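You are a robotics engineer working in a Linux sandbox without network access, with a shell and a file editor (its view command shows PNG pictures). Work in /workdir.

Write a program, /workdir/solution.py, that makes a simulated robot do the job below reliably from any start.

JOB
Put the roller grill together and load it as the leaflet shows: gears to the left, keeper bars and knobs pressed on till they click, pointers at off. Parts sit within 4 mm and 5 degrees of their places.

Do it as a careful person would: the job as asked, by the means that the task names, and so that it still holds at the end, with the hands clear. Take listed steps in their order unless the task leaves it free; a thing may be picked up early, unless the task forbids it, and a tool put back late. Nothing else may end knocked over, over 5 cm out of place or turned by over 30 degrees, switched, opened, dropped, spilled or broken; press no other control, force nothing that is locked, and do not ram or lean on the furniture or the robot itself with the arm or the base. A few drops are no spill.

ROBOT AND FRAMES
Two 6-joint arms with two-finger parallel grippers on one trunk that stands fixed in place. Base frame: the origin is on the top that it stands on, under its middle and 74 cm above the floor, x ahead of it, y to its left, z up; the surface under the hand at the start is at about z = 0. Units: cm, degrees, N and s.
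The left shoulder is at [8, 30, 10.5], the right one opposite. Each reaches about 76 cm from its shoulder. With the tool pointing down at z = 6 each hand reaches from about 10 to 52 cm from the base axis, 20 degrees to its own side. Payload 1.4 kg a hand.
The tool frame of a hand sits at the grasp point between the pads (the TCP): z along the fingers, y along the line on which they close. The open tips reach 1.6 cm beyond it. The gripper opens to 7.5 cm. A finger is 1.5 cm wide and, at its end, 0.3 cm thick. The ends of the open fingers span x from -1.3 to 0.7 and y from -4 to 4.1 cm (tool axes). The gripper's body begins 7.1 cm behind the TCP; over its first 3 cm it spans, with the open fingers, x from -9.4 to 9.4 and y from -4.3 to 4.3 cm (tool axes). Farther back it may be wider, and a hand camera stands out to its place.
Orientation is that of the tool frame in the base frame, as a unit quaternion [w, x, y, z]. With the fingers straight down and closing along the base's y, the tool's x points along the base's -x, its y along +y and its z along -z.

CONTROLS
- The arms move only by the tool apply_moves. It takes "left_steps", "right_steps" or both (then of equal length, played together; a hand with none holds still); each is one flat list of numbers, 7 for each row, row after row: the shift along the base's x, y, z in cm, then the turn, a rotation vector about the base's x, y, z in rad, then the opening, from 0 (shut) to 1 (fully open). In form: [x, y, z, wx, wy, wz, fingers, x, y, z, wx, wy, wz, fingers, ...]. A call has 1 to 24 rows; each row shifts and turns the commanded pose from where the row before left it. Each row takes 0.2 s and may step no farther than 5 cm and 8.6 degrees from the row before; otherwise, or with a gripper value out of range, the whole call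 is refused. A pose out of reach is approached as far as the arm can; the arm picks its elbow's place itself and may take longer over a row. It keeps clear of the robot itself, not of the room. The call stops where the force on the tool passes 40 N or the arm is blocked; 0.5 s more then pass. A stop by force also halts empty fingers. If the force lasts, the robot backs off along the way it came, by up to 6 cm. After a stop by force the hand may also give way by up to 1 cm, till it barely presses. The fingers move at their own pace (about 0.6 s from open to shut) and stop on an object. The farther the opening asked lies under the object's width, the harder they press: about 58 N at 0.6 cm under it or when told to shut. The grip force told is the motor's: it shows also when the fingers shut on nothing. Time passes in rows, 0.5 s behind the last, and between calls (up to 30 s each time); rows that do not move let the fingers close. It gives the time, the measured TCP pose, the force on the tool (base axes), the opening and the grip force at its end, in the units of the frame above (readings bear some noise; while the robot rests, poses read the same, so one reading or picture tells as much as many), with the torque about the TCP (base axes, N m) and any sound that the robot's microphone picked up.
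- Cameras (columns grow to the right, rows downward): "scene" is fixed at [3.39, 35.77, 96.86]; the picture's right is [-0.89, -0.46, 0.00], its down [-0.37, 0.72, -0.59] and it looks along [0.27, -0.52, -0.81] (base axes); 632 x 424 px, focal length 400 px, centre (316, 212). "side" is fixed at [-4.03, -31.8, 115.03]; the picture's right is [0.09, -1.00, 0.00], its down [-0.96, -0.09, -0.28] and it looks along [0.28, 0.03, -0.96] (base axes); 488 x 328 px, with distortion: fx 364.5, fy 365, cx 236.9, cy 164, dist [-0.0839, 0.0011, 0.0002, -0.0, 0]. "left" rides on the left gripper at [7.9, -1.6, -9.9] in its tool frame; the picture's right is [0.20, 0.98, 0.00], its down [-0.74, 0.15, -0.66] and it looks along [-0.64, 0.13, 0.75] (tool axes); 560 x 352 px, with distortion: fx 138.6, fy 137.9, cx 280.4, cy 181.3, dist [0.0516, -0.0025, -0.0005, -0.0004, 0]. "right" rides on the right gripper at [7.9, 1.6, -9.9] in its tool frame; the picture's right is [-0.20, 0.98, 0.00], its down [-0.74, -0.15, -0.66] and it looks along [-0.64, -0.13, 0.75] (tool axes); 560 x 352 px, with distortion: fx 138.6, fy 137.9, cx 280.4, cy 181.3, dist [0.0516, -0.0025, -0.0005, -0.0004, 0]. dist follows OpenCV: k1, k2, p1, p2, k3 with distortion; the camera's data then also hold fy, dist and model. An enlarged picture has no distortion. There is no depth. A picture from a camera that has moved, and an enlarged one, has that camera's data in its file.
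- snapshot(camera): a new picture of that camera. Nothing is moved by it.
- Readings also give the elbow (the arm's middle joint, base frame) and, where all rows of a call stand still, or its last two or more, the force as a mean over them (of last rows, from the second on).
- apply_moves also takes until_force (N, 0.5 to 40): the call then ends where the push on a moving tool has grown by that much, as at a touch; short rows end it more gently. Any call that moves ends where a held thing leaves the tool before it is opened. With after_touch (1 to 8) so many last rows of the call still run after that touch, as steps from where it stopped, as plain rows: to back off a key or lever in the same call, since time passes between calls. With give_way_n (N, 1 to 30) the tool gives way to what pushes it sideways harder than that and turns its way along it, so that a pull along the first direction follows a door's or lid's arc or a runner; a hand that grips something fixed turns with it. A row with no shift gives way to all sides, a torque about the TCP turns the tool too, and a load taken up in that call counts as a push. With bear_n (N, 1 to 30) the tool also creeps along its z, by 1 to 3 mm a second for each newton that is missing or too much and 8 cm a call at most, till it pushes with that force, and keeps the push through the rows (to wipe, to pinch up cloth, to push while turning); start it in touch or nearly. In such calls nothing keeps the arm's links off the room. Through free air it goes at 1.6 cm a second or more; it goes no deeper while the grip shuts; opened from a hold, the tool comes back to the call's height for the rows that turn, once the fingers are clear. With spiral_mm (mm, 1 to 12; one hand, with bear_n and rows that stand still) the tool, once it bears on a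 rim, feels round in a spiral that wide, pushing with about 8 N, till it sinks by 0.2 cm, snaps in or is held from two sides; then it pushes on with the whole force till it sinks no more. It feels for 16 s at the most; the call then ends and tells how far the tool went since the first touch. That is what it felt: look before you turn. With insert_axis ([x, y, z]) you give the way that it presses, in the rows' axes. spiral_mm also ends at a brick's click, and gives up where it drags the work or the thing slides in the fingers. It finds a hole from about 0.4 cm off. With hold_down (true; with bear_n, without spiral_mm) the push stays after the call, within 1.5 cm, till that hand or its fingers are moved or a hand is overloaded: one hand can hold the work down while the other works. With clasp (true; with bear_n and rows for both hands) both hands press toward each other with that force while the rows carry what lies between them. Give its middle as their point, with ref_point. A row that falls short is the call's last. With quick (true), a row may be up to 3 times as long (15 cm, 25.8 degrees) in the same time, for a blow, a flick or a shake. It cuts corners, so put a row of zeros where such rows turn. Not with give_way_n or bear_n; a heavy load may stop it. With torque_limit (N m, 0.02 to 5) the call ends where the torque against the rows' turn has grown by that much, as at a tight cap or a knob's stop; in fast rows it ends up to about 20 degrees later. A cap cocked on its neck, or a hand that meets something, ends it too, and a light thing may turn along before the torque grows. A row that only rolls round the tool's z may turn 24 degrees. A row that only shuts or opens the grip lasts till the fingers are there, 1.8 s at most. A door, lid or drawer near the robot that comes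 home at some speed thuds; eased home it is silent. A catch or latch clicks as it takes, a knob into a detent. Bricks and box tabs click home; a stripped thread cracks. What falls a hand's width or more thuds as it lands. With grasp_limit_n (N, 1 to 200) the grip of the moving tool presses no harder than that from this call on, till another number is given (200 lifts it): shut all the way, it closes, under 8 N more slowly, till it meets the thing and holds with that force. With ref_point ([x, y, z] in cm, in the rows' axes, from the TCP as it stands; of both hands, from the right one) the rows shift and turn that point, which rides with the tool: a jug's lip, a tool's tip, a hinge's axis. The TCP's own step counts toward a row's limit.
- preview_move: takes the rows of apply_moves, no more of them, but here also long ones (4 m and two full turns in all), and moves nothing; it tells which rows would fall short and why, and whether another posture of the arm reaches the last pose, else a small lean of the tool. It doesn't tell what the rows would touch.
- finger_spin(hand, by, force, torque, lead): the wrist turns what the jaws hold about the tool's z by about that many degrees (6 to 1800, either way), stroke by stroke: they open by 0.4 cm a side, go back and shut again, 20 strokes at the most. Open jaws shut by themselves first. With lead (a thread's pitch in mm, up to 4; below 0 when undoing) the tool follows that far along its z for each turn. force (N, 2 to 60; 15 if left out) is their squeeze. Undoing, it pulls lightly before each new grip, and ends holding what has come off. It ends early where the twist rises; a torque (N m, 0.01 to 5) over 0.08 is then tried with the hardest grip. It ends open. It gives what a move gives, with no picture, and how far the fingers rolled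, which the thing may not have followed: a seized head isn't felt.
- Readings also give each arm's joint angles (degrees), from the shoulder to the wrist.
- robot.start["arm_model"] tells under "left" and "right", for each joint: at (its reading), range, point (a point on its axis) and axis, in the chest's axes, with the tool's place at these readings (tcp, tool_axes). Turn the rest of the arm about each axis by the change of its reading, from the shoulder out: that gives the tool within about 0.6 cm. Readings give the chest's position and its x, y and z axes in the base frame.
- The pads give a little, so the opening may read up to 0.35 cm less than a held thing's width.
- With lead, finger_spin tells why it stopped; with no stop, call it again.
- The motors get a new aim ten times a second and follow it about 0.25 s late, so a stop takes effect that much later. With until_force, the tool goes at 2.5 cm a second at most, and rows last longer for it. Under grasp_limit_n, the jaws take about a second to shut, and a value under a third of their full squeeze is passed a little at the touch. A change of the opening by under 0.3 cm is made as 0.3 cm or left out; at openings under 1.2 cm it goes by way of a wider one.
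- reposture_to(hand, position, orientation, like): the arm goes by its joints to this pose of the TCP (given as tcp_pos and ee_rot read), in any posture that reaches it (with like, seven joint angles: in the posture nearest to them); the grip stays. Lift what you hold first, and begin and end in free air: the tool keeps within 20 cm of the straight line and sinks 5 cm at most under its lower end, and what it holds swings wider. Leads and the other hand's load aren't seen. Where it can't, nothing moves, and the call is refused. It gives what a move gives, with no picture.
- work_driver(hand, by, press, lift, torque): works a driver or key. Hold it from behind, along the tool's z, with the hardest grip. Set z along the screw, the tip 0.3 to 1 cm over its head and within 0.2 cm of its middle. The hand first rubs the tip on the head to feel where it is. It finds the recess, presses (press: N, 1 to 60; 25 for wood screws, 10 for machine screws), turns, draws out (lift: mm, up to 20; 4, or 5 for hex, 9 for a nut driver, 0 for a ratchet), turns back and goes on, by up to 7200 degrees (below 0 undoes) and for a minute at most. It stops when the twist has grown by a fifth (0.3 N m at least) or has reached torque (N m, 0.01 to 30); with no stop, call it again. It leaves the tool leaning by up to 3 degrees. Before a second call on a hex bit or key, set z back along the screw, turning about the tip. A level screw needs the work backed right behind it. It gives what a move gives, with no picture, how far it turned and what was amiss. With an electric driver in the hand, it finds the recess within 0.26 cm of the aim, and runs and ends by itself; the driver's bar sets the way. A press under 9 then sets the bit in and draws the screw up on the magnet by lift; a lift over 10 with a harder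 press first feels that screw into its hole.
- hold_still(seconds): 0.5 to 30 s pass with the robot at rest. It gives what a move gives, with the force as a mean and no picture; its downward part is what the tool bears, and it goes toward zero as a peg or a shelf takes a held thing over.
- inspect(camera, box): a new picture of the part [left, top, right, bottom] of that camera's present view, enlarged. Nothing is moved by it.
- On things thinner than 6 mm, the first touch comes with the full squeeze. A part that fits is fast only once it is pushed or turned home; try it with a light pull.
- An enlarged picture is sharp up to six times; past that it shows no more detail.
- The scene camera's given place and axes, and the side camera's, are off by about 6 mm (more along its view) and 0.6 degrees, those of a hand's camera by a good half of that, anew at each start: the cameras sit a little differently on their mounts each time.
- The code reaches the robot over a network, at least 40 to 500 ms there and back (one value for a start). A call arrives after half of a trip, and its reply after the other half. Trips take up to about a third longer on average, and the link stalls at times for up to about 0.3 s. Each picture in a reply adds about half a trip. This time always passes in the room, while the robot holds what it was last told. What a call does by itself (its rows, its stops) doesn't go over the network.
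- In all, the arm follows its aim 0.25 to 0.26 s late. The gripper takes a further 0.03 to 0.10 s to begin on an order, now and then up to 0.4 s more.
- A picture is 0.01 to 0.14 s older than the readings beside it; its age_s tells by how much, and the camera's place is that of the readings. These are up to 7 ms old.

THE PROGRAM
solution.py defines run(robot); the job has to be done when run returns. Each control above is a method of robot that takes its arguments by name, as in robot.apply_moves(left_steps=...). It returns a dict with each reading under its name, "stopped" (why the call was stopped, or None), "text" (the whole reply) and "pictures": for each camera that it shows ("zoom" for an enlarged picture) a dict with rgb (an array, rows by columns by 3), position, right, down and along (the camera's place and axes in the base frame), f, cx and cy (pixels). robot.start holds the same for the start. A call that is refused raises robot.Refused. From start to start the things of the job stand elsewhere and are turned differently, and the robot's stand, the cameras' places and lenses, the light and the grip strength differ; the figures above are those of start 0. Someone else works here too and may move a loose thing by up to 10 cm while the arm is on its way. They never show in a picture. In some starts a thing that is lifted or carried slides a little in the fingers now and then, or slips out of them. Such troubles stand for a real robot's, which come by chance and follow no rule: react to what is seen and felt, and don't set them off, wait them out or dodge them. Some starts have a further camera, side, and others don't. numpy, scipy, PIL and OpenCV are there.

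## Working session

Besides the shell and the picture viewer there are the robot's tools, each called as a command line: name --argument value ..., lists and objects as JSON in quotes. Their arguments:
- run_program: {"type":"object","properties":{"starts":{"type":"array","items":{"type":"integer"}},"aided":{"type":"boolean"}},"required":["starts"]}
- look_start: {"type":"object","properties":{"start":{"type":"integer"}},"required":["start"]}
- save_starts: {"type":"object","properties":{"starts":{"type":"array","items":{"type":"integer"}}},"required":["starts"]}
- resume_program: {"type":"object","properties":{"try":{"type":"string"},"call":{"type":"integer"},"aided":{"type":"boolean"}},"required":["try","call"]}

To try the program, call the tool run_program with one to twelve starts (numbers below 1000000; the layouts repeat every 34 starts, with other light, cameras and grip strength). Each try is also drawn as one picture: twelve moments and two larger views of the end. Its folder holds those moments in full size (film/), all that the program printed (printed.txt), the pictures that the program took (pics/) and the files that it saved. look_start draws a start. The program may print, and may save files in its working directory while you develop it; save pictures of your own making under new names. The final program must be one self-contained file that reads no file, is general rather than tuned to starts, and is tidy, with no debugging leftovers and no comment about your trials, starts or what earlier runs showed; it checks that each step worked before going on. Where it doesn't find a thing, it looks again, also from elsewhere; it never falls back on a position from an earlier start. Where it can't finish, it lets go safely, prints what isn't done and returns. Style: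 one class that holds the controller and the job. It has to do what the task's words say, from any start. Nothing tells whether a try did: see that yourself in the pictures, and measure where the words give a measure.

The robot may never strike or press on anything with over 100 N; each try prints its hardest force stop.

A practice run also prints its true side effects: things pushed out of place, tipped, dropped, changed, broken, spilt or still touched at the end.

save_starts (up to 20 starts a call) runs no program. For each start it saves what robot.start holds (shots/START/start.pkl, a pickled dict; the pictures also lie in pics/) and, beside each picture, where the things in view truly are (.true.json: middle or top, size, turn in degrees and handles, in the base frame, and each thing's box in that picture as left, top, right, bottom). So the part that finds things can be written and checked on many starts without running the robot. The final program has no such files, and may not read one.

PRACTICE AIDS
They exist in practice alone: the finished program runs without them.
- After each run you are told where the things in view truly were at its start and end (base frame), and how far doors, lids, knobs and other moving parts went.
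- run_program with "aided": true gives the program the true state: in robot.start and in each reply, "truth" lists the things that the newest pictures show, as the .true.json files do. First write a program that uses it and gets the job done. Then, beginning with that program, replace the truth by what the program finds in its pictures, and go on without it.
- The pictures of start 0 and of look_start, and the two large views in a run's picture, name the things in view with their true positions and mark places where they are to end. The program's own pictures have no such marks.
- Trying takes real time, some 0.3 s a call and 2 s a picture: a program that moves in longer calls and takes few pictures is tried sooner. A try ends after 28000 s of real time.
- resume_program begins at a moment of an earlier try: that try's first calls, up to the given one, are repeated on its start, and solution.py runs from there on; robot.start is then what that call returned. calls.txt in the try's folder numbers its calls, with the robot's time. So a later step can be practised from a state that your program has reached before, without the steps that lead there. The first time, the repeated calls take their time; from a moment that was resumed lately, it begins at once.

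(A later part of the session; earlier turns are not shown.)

```bash
cd /workdir && cat src/h_job.py
```

```text
    # ------------------------------------------------------------ taking and placing

    def approach(self, kind, seat):
        """Chooses a thing for the seat and a way to bring it there, and looks at it from close above."""
        things = [thing for thing in self.loose(kind) if self.in_grill(thing)] or self.loose(kind)
        tolerance = 0.5
        for _ in range(9):
            plan = self.plan(things, seat)
            arm, before = plan.arm, plan.thing.pose
            arm.opening, tool, self.focus = kind.width + 2.5, before @ plan.grasp, before[:3, 3] * (1, 1, 0)
            descent = angles_for(arm, backed_off(tool, np.linspace(plan.rise, 0, 7)[:, None]))[0]
            if not (self.attempt(self.hover, arm, backed_off(tool, plan.rise)) and self.allowed(arm, descent)):
                self.tried += [tool] * 4
                continue
            things = [plan.thing]
            self.sight_loose(arm, plan.thing, True)
            if length(offset(kind, plan.thing.pose, before) * (1, 1, 1, 0, 5, 5)) < tolerance:
                return plan
            tolerance += 0.2
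        raise Setback(f"no hand gets at the {kind.name}")

    def grasp(self, plan):
        arm, thing, kind = plan.arm, plan.thing, plan.thing.kind
        self.tried.append(thing.pose @ plan.grasp)
        arm.opening = kind.width + kind.gap
        self.steer(arm, np.eye(4), backed_off(thing.pose @ plan.grasp, LIFT), 0.4, 2)
        self.sight_loose(arm, thing, False)
        for rise, tolerance, tries in ((LIFT / 2, 0.2, 4), (0.6, 0.3, 1), (0, 0.15, 5)):
            self.steer(arm, np.eye(4), backed_off(thing.pose @ plan.grasp, rise), tolerance, tries)
        self.set_fingers(arm, 0, kind.squeeze)
        require(kind is PAN or abs(arm.width - kind.width) < 0.5, f"the fingers missed the {kind.name}")
        thing.grip, thing.ideal, thing.width = inverse(arm.hand) @ thing.pose, inverse(plan.grasp), arm.width
        arm.load, thing.origin = thing, thing.pose

    def fetch(self, kind, seat):
        """Takes a thing for the seat into a hand that can bring it there, and gives that arm. A knob on its shaft stays on it."""
        for _ in range(4):
            plan = self.approach(kind, seat)
            self.grasp(plan)
            self.latched &= kind is KNOB and self.in_grill(plan.thing)
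            if self.latched:
                return plan.arm
            self.lift(plan.arm, plan.rise)
            if kind is KEEPER and plan.arm.width < kind.width - 0.19:
                self.tip_over(plan.arm)
                continue
            self.sight_load(plan.arm, self.picture(plan.arm, bounds(kind, plan.thing.pose, 1.5)), (1, 3))
            if plan.spot is None:
                return plan.arm
            self.lay_down(plan.arm, plan.spot)
        raise Setback(f"the {kind.name} can't be passed on to its place")

    def let_go(self, arm, gap, rise):
        thing, arm.load = arm.load, None
        self.set_fingers(arm, thing.kind.width + gap)
        self.lift(arm, rise)

    def lay_down(self, arm, spot):
        thing, kind = arm.load, arm.load.kind
        tool = self.stations(arm, thing, spot, inverse(thing.grip)[None], LIFT, kind.gap)[1][0]
        place = tool @ thing.grip
        self.hover(arm, pose(LIFT * Z) @ tool)
        self.attempt(self.sight_load, arm, self.picture(arm, bounds(kind, thing.pose, 1.5)))
        self.steer(arm, thing.grip, pose(1.2 * Z) @ place, 0.3, 2)
        self.attempt(self.slide, arm, pose((kind.drop / 2 - 0.1) * Z) @ place @ inverse(thing.grip), 0.4)
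        require(arm.load, self.trouble)
        self.let_go(arm, kind.gap, LIFT + 1)
        thing.pose = levelled(kind, thing.pose)

    def lay_aside(self, arm):
        """Lays the held thing on a free spot of the table, or else back where it was."""
        thing, grasps = arm.load, inverse(arm.load.grip)[None]
        spots = self.free_spots(thing, [([[0 if other is arm else np.inf] for other in self.arms], grasps)]) + [(thing.origin, HOPELESS / 2)]
        costs = [self.stations(arm, thing, spot, grasps, LIFT, thing.kind.gap)[0][0] + cost for spot, cost in spots]
        for index in np.argsort(costs)[:5]:
            if arm.load and costs[index] < HOPELESS:
                self.attempt(self.lay_down, arm, spots[index][0])
        require(not arm.load, f"there is no room to lay the {thing.kind.name} down")

    def set_down(self, arm):
        """Lowers the held thing where it is, till it rests on something, and lets go of it."""
        while arm.load.pose[2, 3] > arm.load.kind.height + 0.5:
            height = arm.hand[2, 3]
            self.slide(arm, pose(-Z) @ arm.hand, 0.5)
            if arm.hand[2, 3] > height - 0.4:
                break
        self.let_go(arm, arm.load.kind.gap, LIFT + 1)

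    def tip_over(self, arm):
        """Stands a keeper bar that lay on its side on its edge, so far rolled that it falls onto its face."""
        thing, grip = arm.load, arm.load.ideal
        thing.kind, thing.grip, thing.ideal = KEEPER_ON_EDGE, *[grip @ spins(Y, TIPPING)] * 2
        try:
            self.lay_aside(arm)
        finally:
            thing.kind, thing.grip, thing.ideal = KEEPER, grip, grip

    def height_over(self, thing, seat):
        return thing.pose[2, 3] - (self.grill.pose @ seat)[2, 3]

    def guide(self, arm, seat, stop, tolerance, tries):
        """Brings the held thing to an offset from its seat, in short steps; it must not hang up on the way."""
        thing, kind = arm.load, arm.load.kind
        here, stop = offset(kind, thing.pose, self.grill.pose @ seat)[:3], np.add(stop, kind.drop * Z)
        clear = kind.stops[0][2] + kind.drop
        if here[2] < clear + 1.5:
            for point in np.linspace(here, stop, int(length(stop - here) / 0.8) + 2)[1:-1]:
                self.steer(arm, thing.grip, self.grill.pose @ pose(point) @ seat, 0.13, 2)
                require(point[2] > clear or self.height_over(thing, seat) < point[2] + 0.6, f"the {kind.name} hangs up")
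        self.steer(arm, thing.grip, self.grill.pose @ pose(stop) @ seat, tolerance, tries)

    def line_up(self, arm, seat, stop):
        """Steers and looks by turns till the held thing stands at an offset from its seat."""
        kind = arm.load.kind
        lever = max(length(kind.shape.corners).max(), 2.5)
        for count, tolerance in enumerate((0.11, 0.12, 0.14, 0.17, 0.2, 0.25, 0.3, 0.35)):
            self.guide(arm, seat, stop, 0.09, 4)
            before = self.grill.pose
            error = self.sight_seat(arm, seat) - np.r_[np.add(stop, kind.drop * Z), 0, 0, 0]
            if count:
                self.move_grill(before @ untwist(0.6 * twist(inverse(before) @ self.grill.pose)))
            if length(error * (1, 1, 0.3, 0, 0, 0.7 * lever)) < tolerance:
                return
        raise Setback(f"the {kind.name} can't be lined up")

    def press(self, arm, seat):
        """Pushes the held thing down, harder and harder, till it clicks, and opens the fingers; again if the catch lets go."""
        thing, kind = arm.load, arm.load.kind
        for _ in range(4):
            for force in (8, 13, 18, 23, 27):
                perched = force > 13 and self.height_over(thing, seat) > 0.15
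                if self.latched or perched or not self.bear(arm, thing.pose[:3, 3], force):
                    break
            self.bear(arm, thing.pose[:3, 3], 0)
            require(self.latched, f"the {kind.name} didn't click")
            if kind is KNOB:
                self.attempt(self.trim, arm, seat)
            self.set_fingers(arm, kind.width + kind.play)
            if self.latched:
                return
            self.set_fingers(arm, 0)
        raise Setback(f"the {kind.name} doesn't stay clicked")

    def trim(self, arm, seat):
        """Turns a knob that is on its shaft till it points the right way."""
        for _ in range(4):
            error = self.sight_seat(arm, seat)[5]
            if abs(error) < 1.5 * DEGREE:
                break
            self.steer(arm, arm.load.grip, arm.load.pose @ spins(Z, -error), 0.12, 2)

    def present(self, arm, seat):
        """Carries the held thing to the grill, lines it up with its seat, and gives the pose to aim for."""
        thing, kind = arm.load, arm.load.kind
        costs, tools = self.seat_stations(arm, thing, seat, inverse(thing.grip)[None])
        require(costs[0] < HOPELESS, f"the hand can't get the {kind.name} to its place")
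        renaming = inverse(tools[0] @ thing.grip) @ self.grill.pose @ pose(kind.drop * Z) @ seat
        thing.grip, thing.ideal = thing.grip @ renaming, thing.ideal @ renaming
        seat = pose(kind.lead * (tools[0][:3, 0] @ self.grill.pose[:3, 0]) * X) @ seat
        self.hover(arm, pose((kind.stops[0][2] + 0.7) * Z) @ tools[0])
        self.sight_seat(arm, seat, True)
        self.guide(arm, seat, np.add(kind.stops[0], 0.9 * Z), 0.25, 4)
        self.sight_seat(arm, seat)
        for stop in kind.stops:
            self.line_up(arm, seat, stop)
        self.latched = False
        return seat

    def centre(self, arm, seat):
        """Checks that the held thing is down in its seat, and makes up for a drift to the side."""
        kind = arm.load.kind
        for count in range(3):
            error = self.sight_seat(arm, seat)[:3] - kind.drop * Z
            if length(error[:2]) < 0.7 * kind.slack or count == 2:
                break
            self.guide(arm, seat, (0, 0, max(error[2], 0)), 0.12, 2)
        require(length(error[:2]) < kind.slack + 0.15 and error[2] < 1, f"the {kind.name} doesn't go into its place")

    def mount(self, arm, seat):
        """Puts the held thing into its seat."""
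        kind, lags = arm.load.kind, arm.lags
        if not self.latched:
            seat = self.present(arm, seat)
            lags = arm.lags
            self.attempt(self.guide, arm, seat, (0, 0, 0), 0.15, 2)
            require(arm.load, self.trouble)
        (self.press if kind.clicks else self.centre)(arm, seat)
        arm.lags = lags

    def confirm(self, arm, thing, seat):
        """Looks, if need be from several sides, whether a thing sits in its seat; till then it counts as loose."""
        kind, errors = thing.kind, []
        thing.seat, thing.pose = None, self.grill.pose @ seat
        require(self.latched or not kind.clicks, f"the catch of the {kind.name} has let go")
        for count in range(4):
            if count == 2:
                self.attempt(self.find_grill)
            if count or kind is KNOB:
                self.attempt(self.look_from_above, arm, bounds(kind, self.grill.pose @ seat, 2), 22)
            if self.attempt(self.sight_placed, arm, thing, seat):
                errors.append(offset(kind, thing.pose, self.grill.pose @ seat))
                error, slack = np.median(errors, axis=0), kind.slack * (1 if errors[1:] else 0.75)
                if length(error[:3] * (1, 1, 0.5 if kind.clicks else 1)) < slack and np.abs(error[3:]).max() < 2.8 * DEGREE:
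                    thing.seat = seat
                    return self.move_grill(self.grill.pose)
        thing.pose = levelled(kind, thing.pose)
        raise Setback(f"the {kind.name} doesn't sit in its place")

    def withdraw(self, arm):
        """After a setback: gets a hand that is low down clear of what it was working on."""
        arm.lags = LAGS
        if not arm.load and arm.opening == 0:
            self.set_fingers(arm, arm.width + 1)
        over_grill = distance(carry(inverse(self.grill.pose), arm.hand[:3, 3]), [around(GRILL.blocks)]) < 4
        rise = (WALL_TOP + 7 if over_grill else 8) - arm.hand[2, 3]
        if rise > 1:
            self.lift(arm, rise)
        if arm.load:
            arm.load.grip, self.latched = arm.load.ideal, False

    # ------------------------------------------------------------ the job

    def bring(self, kind, seat):
        """One try at getting a thing of this kind into the seat."""
        arm = self.fetch(kind, seat)
        thing, self.grill_known = arm.load, False
        for _ in range(3):
            require(arm.load, self.trouble)
            if self.attempt(self.mount, arm, seat):
                self.attempt(self.let_go, arm, kind.play, max(5, WALL_TOP + 3 - arm.hand[2, 3]))
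                return self.confirm(arm, thing, seat)
            self.withdraw(arm)
            self.find_grill()
        raise self.trouble

    def recover(self, kind, failures):
        """Frees the hands and looks again at the grill and at the loose things, the more widely the more has failed."""
        for arm in self.arms:
            self.attempt(self.withdraw, arm)
            if arm.load:
                self.lay_aside(arm)
        self.find_grill()
        for thing in self.loose(kind) * (failures >= 2):
            thing.score = kind.sure
        self.search([self.focus], [kind], 0)
        if self.missing(kind):
            self.attempt(self.seek_astray, kind, self.focus)
        self.search(self.quarters(8) if failures >= 2 else [], [kind], 6)
        if self.missing(kind) or failures >= 2:
            self.seek_astray(kind, self.drop_zone)

    def install(self, kind, seat):
        """Gets a thing of this kind into the seat, and tells how many tries failed before that."""
        self.tried, self.latched = [], False
        for failures in range(9):
            if self.attempt(self.bring, kind, seat):
                return failures
            trouble = self.trouble
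            self.attempt(self.recover, kind, failures)
            require(not any(arm.load for arm in self.arms), self.trouble)
        raise trouble

    def review(self, kind):
        """Checks again that the things of a kind are still in their seats."""
        arm = self.look_near(self.grill_bounds(0), 25)
        for thing in self.seated(kind):
            self.attempt(self.confirm, arm, thing, thing.seat)

    def fill_seats(self, kind):
        """Does one step of the leaflet. After any trouble, it reviews the things that no catch holds in place."""
        self.drop_zone = self.grill.pose[:3, 3] * (1, 1, 0)
        for _ in range(3):
            failures = sum(self.install(kind, seat) for seat in self.vacant(kind))
            if failures and not kind.clicks:
                self.attempt(self.review, kind)
        require(not self.vacant(kind), self.trouble)

    def assemble(self):
        for arm in self.arms:
            self.settle(arm)
        for arm in self.arms:
            self.park(arm)
        require(any(self.attempt(self.calibrate) for _ in range(3)), self.trouble)
        self.find_leaflet()
        self.search(self.quarters(0), PARTS, 10)
        self.unseen = []
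        for kind in PARTS:
            self.fill_seats(kind)

    def work(self):
        if not self.attempt(self.assemble):
            left = [f"{len(self.vacant(kind))} x {kind.name}" for kind in PARTS if self.vacant(kind)]
            print(f"Stopped: {self.trouble}. Not in place: {', '.join(left)}.")
        for arm in self.arms:
            if arm.load and not self.attempt(self.lay_aside, arm) and arm.load:
                self.attempt(self.set_down, arm)
            self.attempt(self.park, arm)
```

```bash
cd /workdir && cat src/f_see.py
```

```text
    # ------------------------------------------------------------ looking

    def look_from_above(self, arm, points, reach):
        """Takes the hand camera to a steep view of these points past the fingers, unlike its earlier ones."""
        self.park(self.other(arm))
        count = 6000
        slants = self.random.normal(0, 0.45, (count, 3)) * (1, 1, 0)
        ranges = reach * self.random.uniform(0.8, 1.3, count)
        asides = self.random.normal(0, (0.22, 0.18, 0), (count, 3))
        sights = pose(points.mean(0), slants) @ spins(Z, self.random.uniform(-np.pi, np.pi, count)) @ pose(ranges[:, None] * Z, np.pi * X)
        tools = sights @ pose(vectors=asides + 0.2 * Y) @ pose(-arm.mount[:3, 3])
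        angles, spare = angles_for(arm, tools)
        local = carry(inverse(tools @ arm.mount), points)
        beyond = np.abs(local[..., :2] / np.maximum(local[..., 2:], 1) + (0, 0.55)) - (1.55, 0.58)
        costs = 4 * length(slants) ** 2 + 3 * np.abs(np.log(ranges / reach)) + length(asides * (2, 3, 0)) ** 2
        costs += 30 * np.clip(beyond.max(-1), 0, 0.4).mean(-1) + 0.3 * length(angles - arm.angles)
        costs += sum(3 * np.exp(-length((angles - past) * (2, 2, 2, 1.5, 1.5, 1)) ** 2) for past in arm.views[-8:])
        goals = angles[[index for index in np.argsort(costs) if spare[index] > 4 * DEGREE][:200]]
        self.travel(arm, goals[self.clearance(arm, goals, arm.opening, arm.load)[1].min(1) > 4][:3])
        arm.views.append(arm.angles)

    def look_near(self, points, reach):
        """Takes the camera of the nearer free arm to a view of these points, and gives that arm."""
        for arm in sorted(self.arms, key=lambda arm: length(arm.points[0] - points.mean(0))):
            if not arm.load and self.attempt(self.look_from_above, arm, points, reach):
                return arm
        raise self.trouble

    def picture(self, arm, points):
        """A view from the hand camera that is enlarged to show these points."""
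        eye, lens = arm.hand @ arm.mount, self.robot.start["pictures"][arm.name]
        local = carry(inverse(eye), points)
        flat = np.clip(local[:, :2] / np.maximum(local[:, 2:], 0.1), -2, 2)
        pixels = (lens["cx"], lens["cy"]) + lens["f"] * flat * (1 + lens["dist"][0] * length(flat)[:, None] ** 2)
        size = np.array(lens["rgb"].shape[1::-1])
        low, high = np.clip([pixels.min(0) - 6, pixels.max(0) + 6], 0, size)
        half = np.maximum((high - low) / 2, size / 10)
        middle = np.clip((low + high) / 2, half, size - half)
        reply = self.robot.inspect(camera=arm.name, box=np.r_[middle - half, middle + half].round().astype(int).tolist())
        view = make_view(reply["pictures"]["zoom"], eye)
        view.screens = [(make_shape(gripper_solids(arm.width), 20), arm.hand, 0.25)]
        return view

    def best_fit(self, view, shape, guess, doubt, screens, tries, enough=0.75, least=0.0, lowest=-np.inf):
        """The best of several fits, which begin at the guess and at likely poses around it, as long as the score gives hope."""
        fits = []
        for count in range(1, tries + 1):
            start = guess @ untwist(self.random.multivariate_normal(np.zeros(6), doubt)) if fits else guess
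            fits.append(fit(view, shape, guess, doubt, screens, start))
            fits[-1].score -= 0.1 * (fits[-1].pose[2, 3] < lowest)
            if not max(least, 0.6 * count / tries) <= best_of(fits).score <= enough:
                break
        return best_of(fits)

    def screens(self, *ignored):
        """All known things but these, as what may hide something else."""
        return [(thing.kind.shape, thing.pose, 0.15) for thing in self.things if not any(thing is other for other in ignored)]

    def grill_shape(self):
        return joined(GRILL.shape, [(thing.kind.shape, thing.seat) for thing in self.seated(*PARTS[1:])])

    def move_grill(self, place):
        self.grill.pose = place
        for thing in self.seated(*PARTS):
            thing.pose = place @ thing.seat

    # ------------------------------------------------------------ calibrating the arms on the grill

    def calibrate(self):
        """Learns how each arm differs from its model, from views of its fingers and of the grill.

        For each arm the state holds the joints' offsets, the camera's offset on its mount and the foot's shift;
        then come the grill's x, y and heading. The last view checks that both arms agree on where the grill is.
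        """
        self.state, self.state_doubt, self.things = np.zeros(33), np.diag(np.r_[ARM_ERRORS, ARM_ERRORS, 0, 0, 0]) ** 2, []
        for arm, wanted in zip(self.arms * 2, (5, 6, 1)):
            good = 0
            for count in range(2 * wanted + 2):
                if good < wanted and self.attempt(self.look_from_above, arm, self.grill_bounds(0 if self.things else 10), 35 if self.things else 40):
                    if count < 2 < wanted:
                        self.learn_from_fingers(arm)
                    good += self.learn_from_grill(arm, self.picture(arm, self.grill_bounds(6 if good else 28)), wanted > 1)
            require(2 * good >= wanted, f"the {arm.name} camera can't make out the grill")

    def grill_bounds(self, margin):
        return bounds(GRILL, self.grill.pose, margin)

    def own_state(self, arm, states):
        return states[..., 15:30] if arm is self.arms[1] else states[..., :15]

    def learn_from_fingers(self, arm):
        view = self.picture(arm, carry(arm.hand, FINGERS.shape.corners))
        view.screens = [(make_shape([(box((-9, 0.8), (-8, 8), (-9, -4.6)), DARK)], 20), arm.hand, 0)]
        self.learn(view, FINGERS.shape, [], lambda states: inverse(arm.given_mount @ untwist(self.own_state(arm, states)[..., 6:12])),
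                   (self.state, self.state_doubt), spread(0.02, 0.001), 0.5)

    def learn_from_grill(self, arm, view, anywhere=True):
        """Fits the grill where it was, or else anywhere that its red box shows; false if neither works."""
        def grill_poses(states):
            return pose(states[..., 30:] * (1, 1, 0), states[..., 30:] * (0, 0, 1))

        def predict(states):
            own = self.own_state(arm, states)
            hands = pose(own[..., 12:] - arm.shift) @ tool_at(arm, arm.readings + own[..., :6])
            return inverse(hands @ arm.given_mount @ untwist(own[..., 6:12])) @ grill_poses(states)

        beliefs = [(self.state, self.state_doubt)] if self.things else []
        beliefs += [(np.r_[self.state[:30], place[:2, 3], heading(place)], block_diag(self.state_doubt[:30, :30], np.diag([2, 2, 0.08]) ** 2))
                    for place in spot_grill(view) if anywhere]
        for belief in beliefs:
            screens = [(pan.kind.shape, view.eye @ predict(belief[0]) @ pan.seat, 0.15) for pan in self.seated(PAN)]
            if self.learn(view, self.grill_shape(), screens, predict, belief, spread_from(inverse(predict(belief[0])), ARM_DOUBT), 0.68):
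                self.things = self.things or [self.grill]
                self.move_grill(grill_poses(self.state))
                return True
        return False

    def learn(self, view, shape, screens, predict, belief, noise, enough):
        """A Kalman update from a fit of a shape, whose pose before the camera follows from the state by predict."""
        def slopes(state):
            return twist(inverse(predict(state)) @ predict(state + 1e-5 * np.eye(len(state)))).T / 1e-5

        prior, doubt = belief
        expected = slopes(prior) @ doubt @ slopes(prior).T + noise
        found = self.best_fit(view, shape, view.eye @ predict(prior), 3 * expected, screens, 40, enough + 0.05)
        seen, state = inverse(view.eye) @ found.pose, prior
        surprise = twist(inverse(predict(prior)) @ seen)
        if found.score < enough or found.share < 0.4 or surprise @ np.linalg.solve(expected + found.doubt, surprise) > 60:
            return False
        for _ in range(3):
            slope = slopes(state)
            gain = doubt @ slope.T @ np.linalg.inv(slope @ doubt @ slope.T + found.doubt + noise)
            state = prior + gain @ (twist(inverse(predict(state)) @ seen) + slope @ (state - prior))
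        self.state, self.state_doubt = state, doubt - gain @ slope @ doubt
        for arm in self.arms:
            own = self.own_state(arm, state)
            arm.offsets, arm.mount, arm.shift = own[:6], arm.given_mount @ untwist(own[6:12]), own[12:]
        self.note({**self.reply, "text": ""})
        return True

    # ------------------------------------------------------------ finding things

    def find_grill(self):
        """Looks where the grill stands now."""
        self.state_doubt[30:, 30:] += np.diag([0.3, 0.3, 0.015]) ** 2
        for count in range(6):
            arm = self.look_near(self.grill_bounds(4), 32 + 2 * count)
            view = self.picture(arm, self.grill_bounds(8 + 4 * count))
            if self.learn_from_grill(arm, view):
                self.grill_known = True
                return
        raise Setback("the grill can't be made out")

    def find_leaflet(self):
        """Finds the leaflet that stands behind the grill, so that the arms can keep off it; the table lies evenly about the two."""
        foot, lean = pose((52, self.grill.pose[1, 3] + 4, 0), -np.pi / 2 * Z), spins(X, -30 * DEGREE)
        doubt = spread_from(inverse(lean), np.diag([6, 4, 0.2, 0.006, 0.006, 0.05]) ** 2)
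        for _ in range(8):
            arm = self.look_near(carry(foot @ lean, LEAFLET.shape.corners * (1.2, 1, 1)), 38)
            view = self.picture(arm, carry(foot @ lean, LEAFLET.shape.corners * (1.7, 1, 1.25)))
            found = self.best_fit(view, LEAFLET.shape, foot @ lean, doubt, self.screens(), 80, 0.84)
            if found.score > 0.76 and found.share > 0.5:
                self.things.append(make_thing(LEAFLET, found.pose))
                self.table = block((-6, 74), (found.pose[1, 3] + self.grill.pose[1, 3]) / 2 + np.array([-50, 50]), (-50, 50))
                self.unseen = [block((0, 75), (-200, 200), (0, 4))]
                return
        raise Setback("the leaflet can't be made out, so the arms can't keep off it")

    def missing(self, kind):
        return len(self.vacant(kind)) - len(self.loose(kind))

    def quarters(self, scatter):
        """Spots from which to survey the table on both sides of the grill."""
        spots = [(22, -38, 0), (52, -38, 0), (52, 32, 0), (22, 32, 0)] + self.grill.pose[1, 3] * Y
        return spots + self.random.uniform(-scatter, scatter, (4, 3)) * (1, 1, 0)

    def least_seen(self):
        """The open spot of the table around which the surveys have shown least."""
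        gaps = [distance(carry(inverse(thing.pose), CELLS + Z), thing.kind.blocks) for thing in self.loose(GRILL, LEAFLET)]
        free = np.min([*gaps, distance(CELLS, ROOM + FEET), 7 - distance(CELLS, [self.table])], axis=0) > 1
        near = length(CELLS[free, None] - CELLS) < 13
        best = (near @ (free * 0.3 ** self.shown)).argmax()
        self.shown += 0.5 * near[best]
        return CELLS[free][best]

    def search(self, spots, kinds, more):
        """Seeks these kinds around these spots; then, as long as a part is missing, it surveys up to so many more."""
        self.shown /= 2
        for spot in spots:
            self.attempt(self.survey, spot, 38, kinds)
        for _ in range(more):
            if any(map(self.missing, PARTS)):
                self.attempt(self.survey, self.least_seen(), 30, [])

    def view_around(self, spot, reach):
        """A view of the surroundings of a spot, in which the grill and the leaflet may hide things."""
        region = spot + box(*[np.linspace(-reach / 2, reach / 2, 3)] * 2, [0])
        view = self.picture(self.look_near(region, reach), spot + 1.15 * (region - spot))
        view.screens += self.screens(*self.loose(*PARTS, *STANDS))
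        return view

    def survey(self, spot, reach, kinds):
        """Looks around a spot on the table: checks the loose things that are known, and seeks missing ones and those of these kinds."""
        view, finds = self.view_around(spot, reach), []
        around_cells = [in_sight(view, CELLS + aside, view.screens[:1]) for aside in box((-7, 7), (-7, 7), [1])]
        self.shown += np.all([*around_cells, in_sight(view, CELLS + Z, view.screens), length(CELLS - spot) < 25], axis=0)
        for thing in self.loose(*PARTS):
            found = self.fit_again(view, thing, thing.pose[None], 0.5, 0.25)
            if found.share > 0.75 and found.score < 0.6 and length(thing.pose[:3, 3] - spot) < 25:
                self.lose(thing)
            finds.append((thing.kind, found))
        for kind in PARTS:
            if self.missing(kind) or any(kind is other for other in kinds):
                guesses = propose(view, kind, spot + (kind.height + kind.raised / 2) * Z, 26)[:6 + 4 * self.missing(kind)]
                finds += [(kind, self.fit_lying(view, kind, guess, 0.35, 0.2 + kind.raised / 2)) for guess in guesses]
        self.sort_in(PARTS, finds, 0.62)
        view.screens += [(thing.kind.shape, thing.pose, 0.2) for thing in self.loose(*PARTS)]
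        finds = []
        for stand, (kind, racks) in zip(STANDS, RACKS):
            for thing, rack in itertools.product(self.loose(kind), racks):
                guess = pose(thing.pose[:3, 3] * (1, 1, 0), heading(thing.pose) * Z) @ pose(rack + stand.height * Z)
                finds.append((stand, self.fit_lying(view, stand, guess, 0.4, 0.25)))
        self.sort_in(STANDS, finds, 0.4)

    def seek_astray(self, kind, spot):
        """Seeks a thing near a spot in views from three sides, as it may lie askew on something else or in the grill."""
        views, hints = [self.view_around(spot + self.random.uniform((-4, -4, 2), 4), 36) for _ in range(3)], []
        for (number, view), level in itertools.product(enumerate(views), (kind.height + 0.5, kind.height + 2.5, 6, 9, 11.2)):
            for guess in propose(view, kind, spot + level * Z, 18)[:4]:
                found = self.fit_lying(view, kind, guess, 0.6, 1.2, lean=0.25)
                if found.share > 0.5 and not any(overlap(make_thing(kind, found.pose), other) for other in self.loose(*PARTS) + self.seated(kind)):
                    hints.append((found, views[number:] + views[:number]))
        hints.sort(key=lambda hint: -hint[0].score)
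        self.sort_in([kind], [(kind, self.cross_check(*hint, kind.sure - 0.69)) for hint in hints[:30]], 0.5)

    def cross_check(self, found, views, bonus):
        """Follows a fit from the first view through the others, which settles its depth, and then scores it in all of them."""
        checks = []
        for before, view in itertools.pairwise(views * 2):
            slack = 4 if len(checks) < len(views) - 1 else 1
            doubt = spread(0.1, 0.015 * slack, 0.1, 0.02) + spread_from(inverse(found.pose) @ before.eye, spread(0.2, 0.006, 0.3 * slack))
            checks.append(self.best_fit(view, found.shape, found.pose, doubt, (), 2 * slack - 1, 0.78, 0.4))
            found = checks[-1] if checks[-1].share > 0.3 else found
        scores, shares = np.transpose([(check.score, check.share + 1e-6) for check in checks[-len(views):]])
        return Record(pose=found.pose, score=np.average(scores, weights=shares) + bonus, share=shares.mean())

    def fit_lying(self, view, kind, guess, shift, rise, screens=(), lean=0.0):
        """Fits a thing that lies about as guessed, but not sunk into the table. That it has fallen over has to show clearly."""
        guess = pose(max(kind.height - 0.3 - guess[2, 3], 0) * Z) @ guess
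        doubt = spread(shift, lean or kind.lean, rise, shift / length(kind.shape.corners).max())
        doubt += spread_from(inverse(guess) @ view.eye, VIEW_DOUBT)
        effort, fits = (8, 0.8, 0.4) if lean else (5, kind.sure, 0.45), []
        for shape in (kind.shape, *kind.fallen):
            if not fits or 0.5 < fits[0].score < kind.sure:
                fits.append(self.best_fit(view, shape, guess, doubt, screens, *effort, kind.height - 1.1))
                fits[-1].score -= 0.05 * (shape is not kind.shape)
        return best_of(fits)

    def fit_again(self, view, thing, guesses, shift, rise, screens=()):
        """The best fit of a known thing from these guesses. If that is poor it may lie askew, above all where it can lean on something."""
        kind = thing.kind
        found = best_of(self.fit_lying(view, kind, guess, shift, rise, screens) for guess in guesses)
        if found.score > kind.sure or found.share < 0.3:
            return found
        askew = self.fit_lying(view, kind, found.pose, shift, 2 * rise, screens, 0.1)
        found = best_of([found, self.fit_lying(view, kind, flattened(askew.pose), shift / 2, rise, screens)])
        propped = any(gap_between(thing, other) < 2.5 for other in self.things if other is not thing)
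        return askew if askew.score > found.score + (0.04 if propped else 0.12) else found

    def lose(self, thing):
        """Gives up a thing that doesn't show where it was seen, but keeps its place in mind."""
        self.forget(thing)
        self.ghosts.append(thing)

    def sort_in(self, kinds, finds, least):
        """Of the known loose things and the finds that show by at least this share, keeps the best seen that go together.

        A find counts for less where a closer look has not shown such a thing.
        """
        things = [make_thing(kind, levelled(kind, found.pose), found.score - 0.1 * (1 - found.share)) for kind, found in finds
                  if found.share > least and found.pose[0, 3] > -1 and distance(found.pose[:3, 3], [self.table]) < 14]
        for thing, ghost in itertools.product(things, self.ghosts):
            thing.score -= 0.04 * (thing.kind is ghost.kind and overlap(thing, ghost))
        things = self.loose(*kinds) + [thing for thing in things if thing.score > thing.kind.sure]
        for thing in things:
            self.forget(thing)
        for thing in sorted(things, key=lambda thing: thing.kind.sure - thing.score):
            if self.missing(thing.kind) and not any(overlap(thing, other) for other in self.loose(*kinds) + self.seated(thing.kind)):
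                self.things.append(thing)

    # ------------------------------------------------------------ looking closely

    def sight_loose(self, arm, thing, first):
        """Measures a thing that lies under the hand; at the first look also which way round it lies, and its neighbours."""
        kind = thing.kind
        view = self.picture(arm, bounds(kind, thing.pose, 4 if first else 2))
        neighbours = [other for other in self.loose(*PARTS) if other is not thing
                      and distance(carry(inverse(other.pose), arm.hand[:3, 3] * (1, 1, 0)), other.kind.blocks) < 8]
        for item in [*neighbours, thing] if first else [thing]:
            guesses = item.pose @ (item.kind.turns if first and item is thing else np.eye(4)[None])
            shift, rise = (0.5, 0.4 + item.kind.raised / 2) if first else (0.15, 0.1)
            found = self.fit_again(view, item, guesses, shift, rise, self.screens(item))
            seen = found.score > 0.62 and found.share > 0.3
            if seen:
                item.pose = levelled(item.kind, found.pose)
        if not seen:
            self.lose(thing)
        require(seen, f"the {kind.name} isn't where it was seen")

    def sight_load(self, arm, view, scales=(0.3, 1, 3)):
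        """Measures how the held thing lies in the fingers. It can slide and swivel there, but a big change has to show clearly."""
        thing, best = arm.load, None
        shape = thing.kind.shape if thing.kind.toned else toneless(thing.kind.shape)
        guess = untwist(twist(thing.grip @ inverse(thing.ideal)) * (1, 0, 1, 0, 1, 0)) @ thing.ideal
        twirl = spread(0, 0, 0, 0.1 * (thing.kind is KNOB and shows_pointer(thing.pose, view.eye)))
        for scale in scales:
            doubt = spread_from(inverse(guess), GRIP_DOUBT * np.square((scale, 1, scale, 1, scale, 1))) + twirl
            found = self.best_fit(view, shape, arm.hand @ guess, doubt, self.screens(thing), 8 if scale >= 1 else 2)
            if best is None or (found.score > max(best.score + 0.05, 0.55) and found.share > 0.2):
                best = found
            if best.score > (0.6 if scale >= 1 else 0.8):
                break
        require(best.score > 0.48 or best.share < 0.3, f"the {thing.kind.name} doesn't lie in the fingers as it should")
        if best.score > 0.52 and best.share > 0.2:
            thing.pose, thing.grip = best.pose, inverse(arm.hand) @ best.pose

    def sight_grill(self, view, first):
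        """Measures where the grill stands for this posture of the arm; after the first look, little can have changed."""
        guess, doubt = self.grill.pose, spread(0.15, 0.004)
        if first:
            guess = pose(guess[:3, 3] * (1, 1, 0), heading(guess) * Z)
            doubt = spread(0.4, 0, 0, 0.02) + spread_from(inverse(guess) @ view.eye, VIEW_DOUBT)
        found = self.best_fit(view, self.grill_shape(), guess, doubt, self.screens(self.grill, *self.seated(*PARTS[1:])), 8)
        require(found.score > (0.52 if self.grill_known else 0.64), "the grill isn't where it was seen")
        self.grill_known = True
        if found.score > (0.52 if first else 0.6):
            self.move_grill(found.pose)

    def sight_seat(self, arm, seat, first=False):
        """Measures the held thing and the grill in one picture, and gives the thing's offset from its seat."""
        thing, region = arm.load, carry(self.grill.pose, seat[:3, 3] + box((-9, 9), (-9, 9), [0]))
        view = self.picture(arm, np.vstack([bounds(thing.kind, thing.pose, 0), region, *[self.grill_bounds(0)] * first]))
        self.sight_load(arm, self.picture(arm, bounds(KNOB, thing.pose, 0.5)) if thing.kind is KNOB else view)
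        self.sight_grill(view, first)
        return offset(thing.kind, thing.pose, self.grill.pose @ seat)

    def sight_placed(self, arm, thing, seat):
        """Measures a thing that was let go at its seat."""
        kind, corners = thing.kind, thing.kind.shape.corners
        view = self.picture(arm, carry(self.grill.pose @ seat, corners + 7 * np.sign(corners)))
        self.sight_grill(view, True)
        goal = self.grill.pose @ seat
        if kind is KNOB:
            view = self.picture(arm, bounds(kind, goal, 1))
        found = self.best_fit(view, kind.shape, goal, spread(0.25, 0.02, 0.2, 0.3 / length(corners).max()), self.screens(thing), 8)
        require(found.score > 0.58 and found.share > 0.25, f"the {kind.name} doesn't show in its place")
        thing.pose = found.pose
```

```bash
cd /workdir && cat src/e_move.py
```

```text
# ---------------------------------------------------------------- the controller and the job

LIFT = 3.5
RELAY_COST = 5
HOPELESS = 60
Setback = RuntimeError


def require(condition, trouble):
    if not condition:
        raise Setback(trouble)


class GrillBuilder:
    """Moves the arms, keeps track of what the hand cameras have seen, and does the job."""

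    def __init__(self, robot):
        self.robot = robot
        self.random = np.random.default_rng(0)
        self.arms = [make_arm(robot.start, name) for name in ("left", "right")]
        self.grill = make_thing(GRILL, pose(35 * X))
        self.table = block((-6, 74), (-40, 40), (-50, 50))
        self.focus = self.drop_zone = 35 * X
        self.things, self.ghosts, self.tried, self.trouble = [], [], [], None
        self.shown = np.zeros(len(CELLS))
        self.latched = self.grill_known = False
        self.state = self.state_doubt = None
        self.unseen = [block((17, 75), (-200, 200), (0, 11.5)), block((47, 75), (-200, 200), (0, 18)), block((55, 75), (-200, 200), (0, 28))]
        self.note(robot.start)

    def attempt(self, step, *arguments):
        """Runs a step and tells whether it worked. A picture or a posture that defeats the arithmetic is a setback, too."""
        try:
            step(*arguments)
        except (Setback, ValueError, self.robot.Refused) as trouble:
            self.trouble = trouble
            return False
        return True

    def other(self, arm):
        return self.arms[arm is self.arms[0]]

    def forget(self, thing):
        self.things = [other for other in self.things if other is not thing]

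    def loose(self, *kinds):
        return [thing for thing in self.things if thing.seat is None and any(thing.kind is kind for kind in kinds)]

    def seated(self, *kinds):
        return [thing for thing in self.things if thing.seat is not None and any(thing.kind is kind for kind in kinds)]

    def vacant(self, kind):
        return [seat for seat in kind.seats if not any(np.array_equal(seat, thing.seat) for thing in self.seated(kind))]

    # ------------------------------------------------------------ moving

    def note(self, reply):
        self.reply = reply
        for sound in re.findall("snap|click|pop", " ".join(re.findall("^heard.*", reply["text"], re.MULTILINE))):
            self.latched = sound != "pop"
        for arm in self.arms:
            arm.readings = arm.signs * (np.radians(reply[f"{arm.name}_joint angles"])[JOINTS] - STRAIGHT_AHEAD)
            arm.angles = arm.readings + arm.offsets
            arm.hand = tool_at(arm, arm.angles)
            arm.width = reply[f"{arm.name}_width"]
            if arm.load:
                arm.load.pose = arm.hand @ arm.load.grip

    def send(self, arm, aims, **options):
        """Commands these joint readings one after the other; false if the robot stopped on the way."""
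        dense = []
        for first, last in itertools.pairwise([arm.aim, *aims]):
            step = twist(inverse(tool_at(arm, first)) @ tool_at(arm, last))
            dense += list(np.linspace(first, last, int(max(length(step[:3]) / 4.3, length(step[3:]) / 0.135)) + 2)[1:])
        for part in np.array_split(dense, (len(dense) + 23) // 24):
            self.note(self.robot.apply_moves(**{f"{arm.name}_steps": rows_through(arm, part).ravel().tolist()}, **options))
            stopped, short = self.reply["stopped"], "out of reach" in self.reply["text"]
            arm.aim = part[-1]
            if stopped or short:
                for each in self.arms:
                    self.settle(each)
                break
        if arm.load and ("left the tool" in str(stopped) or arm.width < arm.load.width - 0.7):
            thing, arm.load = arm.load, None
            self.forget(thing)
            self.focus = self.drop_zone = thing.pose[:3, 3] * (1, 1, 0)
            raise Setback(f"the {thing.kind.name} slipped out of the fingers")
        return not (stopped or short)

    def settle(self, arm):
        """Makes the pose that an arm has reached its commanded one, where that is in doubt."""
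        arm.aim = arm.readings
        place = {name: self.reply[f"{arm.name}_{key}"] for name, key in (("position", "tcp_pos"), ("orientation", "ee_rot"), ("like", "joint angles"))}
        with contextlib.suppress(self.robot.Refused):
            self.note(self.robot.reposture_to(hand=arm.name, **{name: list(map(float, value)) for name, value in place.items()}))

    def drive(self, arm, path):
        """Leads the joints through these angles, aiming past each by the lag that its friction causes."""
        aims, reached, ways, shares = [arm.aim], arm.angles, np.zeros(6), strain(arm, path[-1])
        for angles in path:
            moving = np.abs(angles - reached) > 0.07 * DEGREE
            ways = np.where(moving, np.sign(angles - reached), ways)
            reached = np.where(moving, angles, reached)
            lags = np.where(ways > 0, arm.lags[1], arm.lags[0])
            aims.append(np.where(moving, np.clip(angles - arm.offsets + shares * lags, *arm.limits), aims[-1]))
        require(self.send(arm, aims[1:]), f"the {arm.name} arm met something")
        news = np.clip(ways * (arm.aim - arm.readings) / shares, -0.5 * FRICTION, 3 * FRICTION) - ways * lags
        arm.lags = arm.lags + (0.4 * ways + [[-0.2], [0.2]] * np.abs(ways)) * news
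        if np.abs(arm.aim - arm.readings).max() > 4.5 * DEGREE:
            self.settle(arm)

    def miss(self, arm, angles):
        """How far the hand is from where these angles would put it."""
        return length(twist(inverse(arm.hand) @ tool_at(arm, angles)) * (1, 1, 1, 8, 8, 8))

    def slide(self, arm, tool, pace):
        """Moves the hand straight to a pose, by at most pace cm in a row."""
        way = twist(inverse(arm.hand) @ tool)
        path, spare = angles_for(arm, arm.hand @ untwist(eased(length(way * (1, 1, 1, 15, 15, 15)) / pace)[:, None] * way))
        require(spare.min() > -3 * DEGREE, f"the {arm.name} arm is at the end of its reach")
        self.drive(arm, path)

    def lift(self, arm, rise):
        """Raises the hand in a straight line as far as it reaches, and for the rest by the shoulder alone."""
        rises = rise * eased(rise / 0.9)
        path, spare = angles_for(arm, backed_off(arm.hand, rises[:, None], bool(arm.load)))
        count = np.cumprod(spare > 0).sum()
        start, risen = (path[count - 1], rises[count - 1]) if count else (arm.angles, 0)
        self.drive(arm, [*path[:count], *(leaned_back(arm, start, height - risen) for height in rises[count:])])

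    def steer(self, arm, grip, goal, tolerance, tries):
        """Brings a frame that rides with the hand to a pose whose z is the way in.

        Small misses are made up by shoulder and wrist alone, which place the hand more finely than the other joints.
        """
        def misses(angles):
            return twist(inverse(goal) @ tool_at(arm, angles) @ grip) * (1, 1, 0.6, 3, 3, 10)

        fine = np.eye(6)[[1, 3, 4, 5]]
        for _ in range(tries):
            miss = misses(arm.angles)
            if length(miss) < tolerance:
                break
            slopes = (misses(arm.angles + 1e-4 * fine) - miss) / 1e-4
            angles = arm.angles - np.linalg.lstsq(slopes.T, miss, rcond=None)[0] @ fine
            if length(misses(angles)) < 0.7 * tolerance and np.abs(angles - arm.angles).max() < 3 * DEGREE and room(arm, angles) > 0:
                self.drive(arm, np.linspace(arm.angles, angles, 3)[1:])
            else:
                self.slide(arm, goal @ inverse(grip), 0.7)

    def bear(self, arm, point, force):
        """Pushes straight down through a point with about this force, by the give of the joints; false if it is stopped."""
        rise = carry(tool_at(arm, arm.angles + 1e-4 * np.eye(6)) @ inverse(arm.hand), point)[:, 2] - point[2]
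        gives = -force * rise / 1e-4 / 100 / STIFFNESS
        return self.send(arm, np.linspace(arm.aim, arm.readings + gives + FRICTION * np.tanh(gives / FRICTION), 6)[1:])

    def set_fingers(self, arm, opening, force=200):
        arm.opening = min(opening, FULL_WIDTH)
        self.send(arm, [arm.aim], grasp_limit_n=force)

    def clearance(self, arm, angles, opening, load=None, ignored=None, floor=0.0, planned=False):
        """For stacked joint angles: where the beads of hand, load and arm are, and how far from any obstacle.

        The first joint's axis is an obstacle for the wrist, as the arm is hard to steer there.
        For a move that is only planned, the other arm counts as parked.
        """
        balls = hand_beads(arm, opening)
        if load:
            balls = np.vstack([balls, np.c_[carry(load.grip, load.kind.balls[:, :3]), load.kind.balls[:, 3]]])
        moves, as_read = links(arm, angles), links(arm, angles - arm.offsets)
        points, radii = carry(moves[5] @ arm.tool, balls[:, :3]), balls[:, 3]
        own = np.min([distance(carry(inverse(as_read[link]) @ as_read[5] @ arm.tool, balls[:, :3]), blocks)
                      for link, blocks in arm_blocks(arm)[:2]], axis=0)
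        limbs, radius = link_beads(arm, moves)
        points = np.concatenate([points, limbs], axis=-2)
        gaps = points[..., 2] - floor
        gaps[..., :len(radii)] = np.minimum(gaps[..., :len(radii)], own)
        gaps[..., -2] = np.minimum(gaps[..., -2], length(limbs[..., -2, :2] - arm.points[0, :2]) - 0.5)
        other = self.other(arm)
        obstacles = [(np.eye(4), ROOM + self.unseen)]
        obstacles += [(links(other, other.parked if planned else other.angles)[link], np.add(blocks, 1.5 * np.eye(7)[6]))
                      for link, blocks in arm_blocks(other)]
        obstacles += [(thing.pose, thing.kind.blocks) for thing in self.things if thing is not load and thing is not ignored]
        for place, blocks in obstacles:
            local = carry(inverse(place), points.reshape(-1, 3)).reshape(points.shape)
            near = distance(local, [around(blocks)]) < 8
            gaps[near] = np.minimum(gaps[near], distance(local[near], blocks))
        return points, gaps - np.r_[radii, np.full(limbs.shape[-2], radius)]

    def routes(self, arm, goal, margin):
        """Curves of joint angles to the goal that keep off all obstacles, the more direct ones first."""
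        shares = np.r_[0, eased(22)]
        weights = np.c_[(1 - shares) ** 3, 3 * shares * (1 - shares) ** 2, 3 * shares ** 2 * (1 - shares), shares ** 3]
        for scatter in (0, 0.1, 0.2, 0.3, 0.3, 0.45, 0.45, 0.6, 0.6, 0.9, 0.9, 1.2, 1.2):
            knots = np.tile(np.linspace(arm.angles, goal, 4), (20 if scatter else 1, 1, 1))
            knots[:, 1:3] += scatter * self.random.normal((0, -0.7, -0.2, 0.3, 0, 0), (0.4, 0.6, 0.6, 0.7, 0.4, 0.6), (len(knots), 2, 6))
            knots[:, 1:3] = np.clip(knots[:, 1:3], *(arm.limits + arm.offsets + [[4 * DEGREE], [-4 * DEGREE]]))
            curves = weights @ knots
            points, gaps = self.clearance(arm, curves, arm.opening, arm.load)
            leaving, nearing = (gaps[:, [end]] - 0.3 + 0.25 * length(points - points[:, [end]]) for end in (0, -1))
            clear = (gaps > np.minimum(margin, np.minimum(leaving, nearing))).all((1, 2))
            if clear.any():
                yield curves[np.where(clear, length(np.diff(points, axis=1)).sum((1, 2)), np.inf).argmin()]

    def allowed(self, arm, curve):
        """Whether the robot would follow a curve of joint angles to its end."""
        rows = rows_through(arm, np.clip(curve[2::2] - arm.offsets, *arm.limits))
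        try:
            return "fall short" not in self.robot.preview_move(**{f"{arm.name}_steps": rows.ravel().tolist()})["text"]
        except self.robot.Refused:
            return False

    def travel(self, arm, goals):
        """Takes the arm to the first of these postures to which there is a free way; a hand that is hemmed in is freed first."""
        for count in range(3):
            if count:
                self.back_out(arm)
            curves = (curve for margin in (3, 1.2) for goal in goals for curve in itertools.islice(self.routes(arm, goal, margin), 3))
            curve = next((curve for curve in curves if self.allowed(arm, curve)), None)
            if curve is not None or not len(goals) or arm.hand[2, 3] > 18:
                break
        require(curve is not None, f"there is no free way for the {arm.name} arm")
        tools = tool_at(arm, curve)
        steps = twist(inverse(tools[:-1]) @ tools[1:])
        rows = np.r_[0, np.cumsum(np.maximum(length(steps[:, :3]) / 4, length(steps[:, 3:]) / 0.125) + 1e-6)]
        legs = int(rows[-1] / 14) + 1
        for leg in range(legs):
            marks = (leg + eased(rows[-1] / legs)) * rows[-1] / legs
            self.drive(arm, np.transpose([np.interp(marks, rows, angles) for angles in curve.T]))
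        for _ in range(2):
            if self.miss(arm, curve[-1]) > 0.8:
                self.drive(arm, curve[-1:])
        arm.arrival = arm.angles

    def back_out(self, arm):
        """Raises a hand, or else takes it back to where its last journey ended."""
        load = arm.load
        if not self.attempt(self.lift, arm, 5):
            require(arm.load is load and self.miss(arm, arm.arrival) < 15, self.trouble)
            self.drive(arm, np.linspace(arm.angles, arm.arrival, 10)[1:])

    def park(self, arm):
        """Folds an arm up, turned away from the other one."""
        if self.miss(arm, arm.parked) > 4:
            self.travel(arm, [arm.parked])

    def hover(self, arm, tool):
        """Takes the hand to a pose a little above this one."""
        self.park(self.other(arm))
        angles, spare = angles_for(arm, pose(np.outer((4, 0, 1), Z)) @ tool)
        goals = np.array([angles[0], leaned_back(arm, angles[1], 4), angles[2]])[spare > (3 * DEGREE, 0, 0)]
        self.travel(arm, goals[self.clearance(arm, goals, arm.opening, arm.load)[1].min(1) > 0])
```

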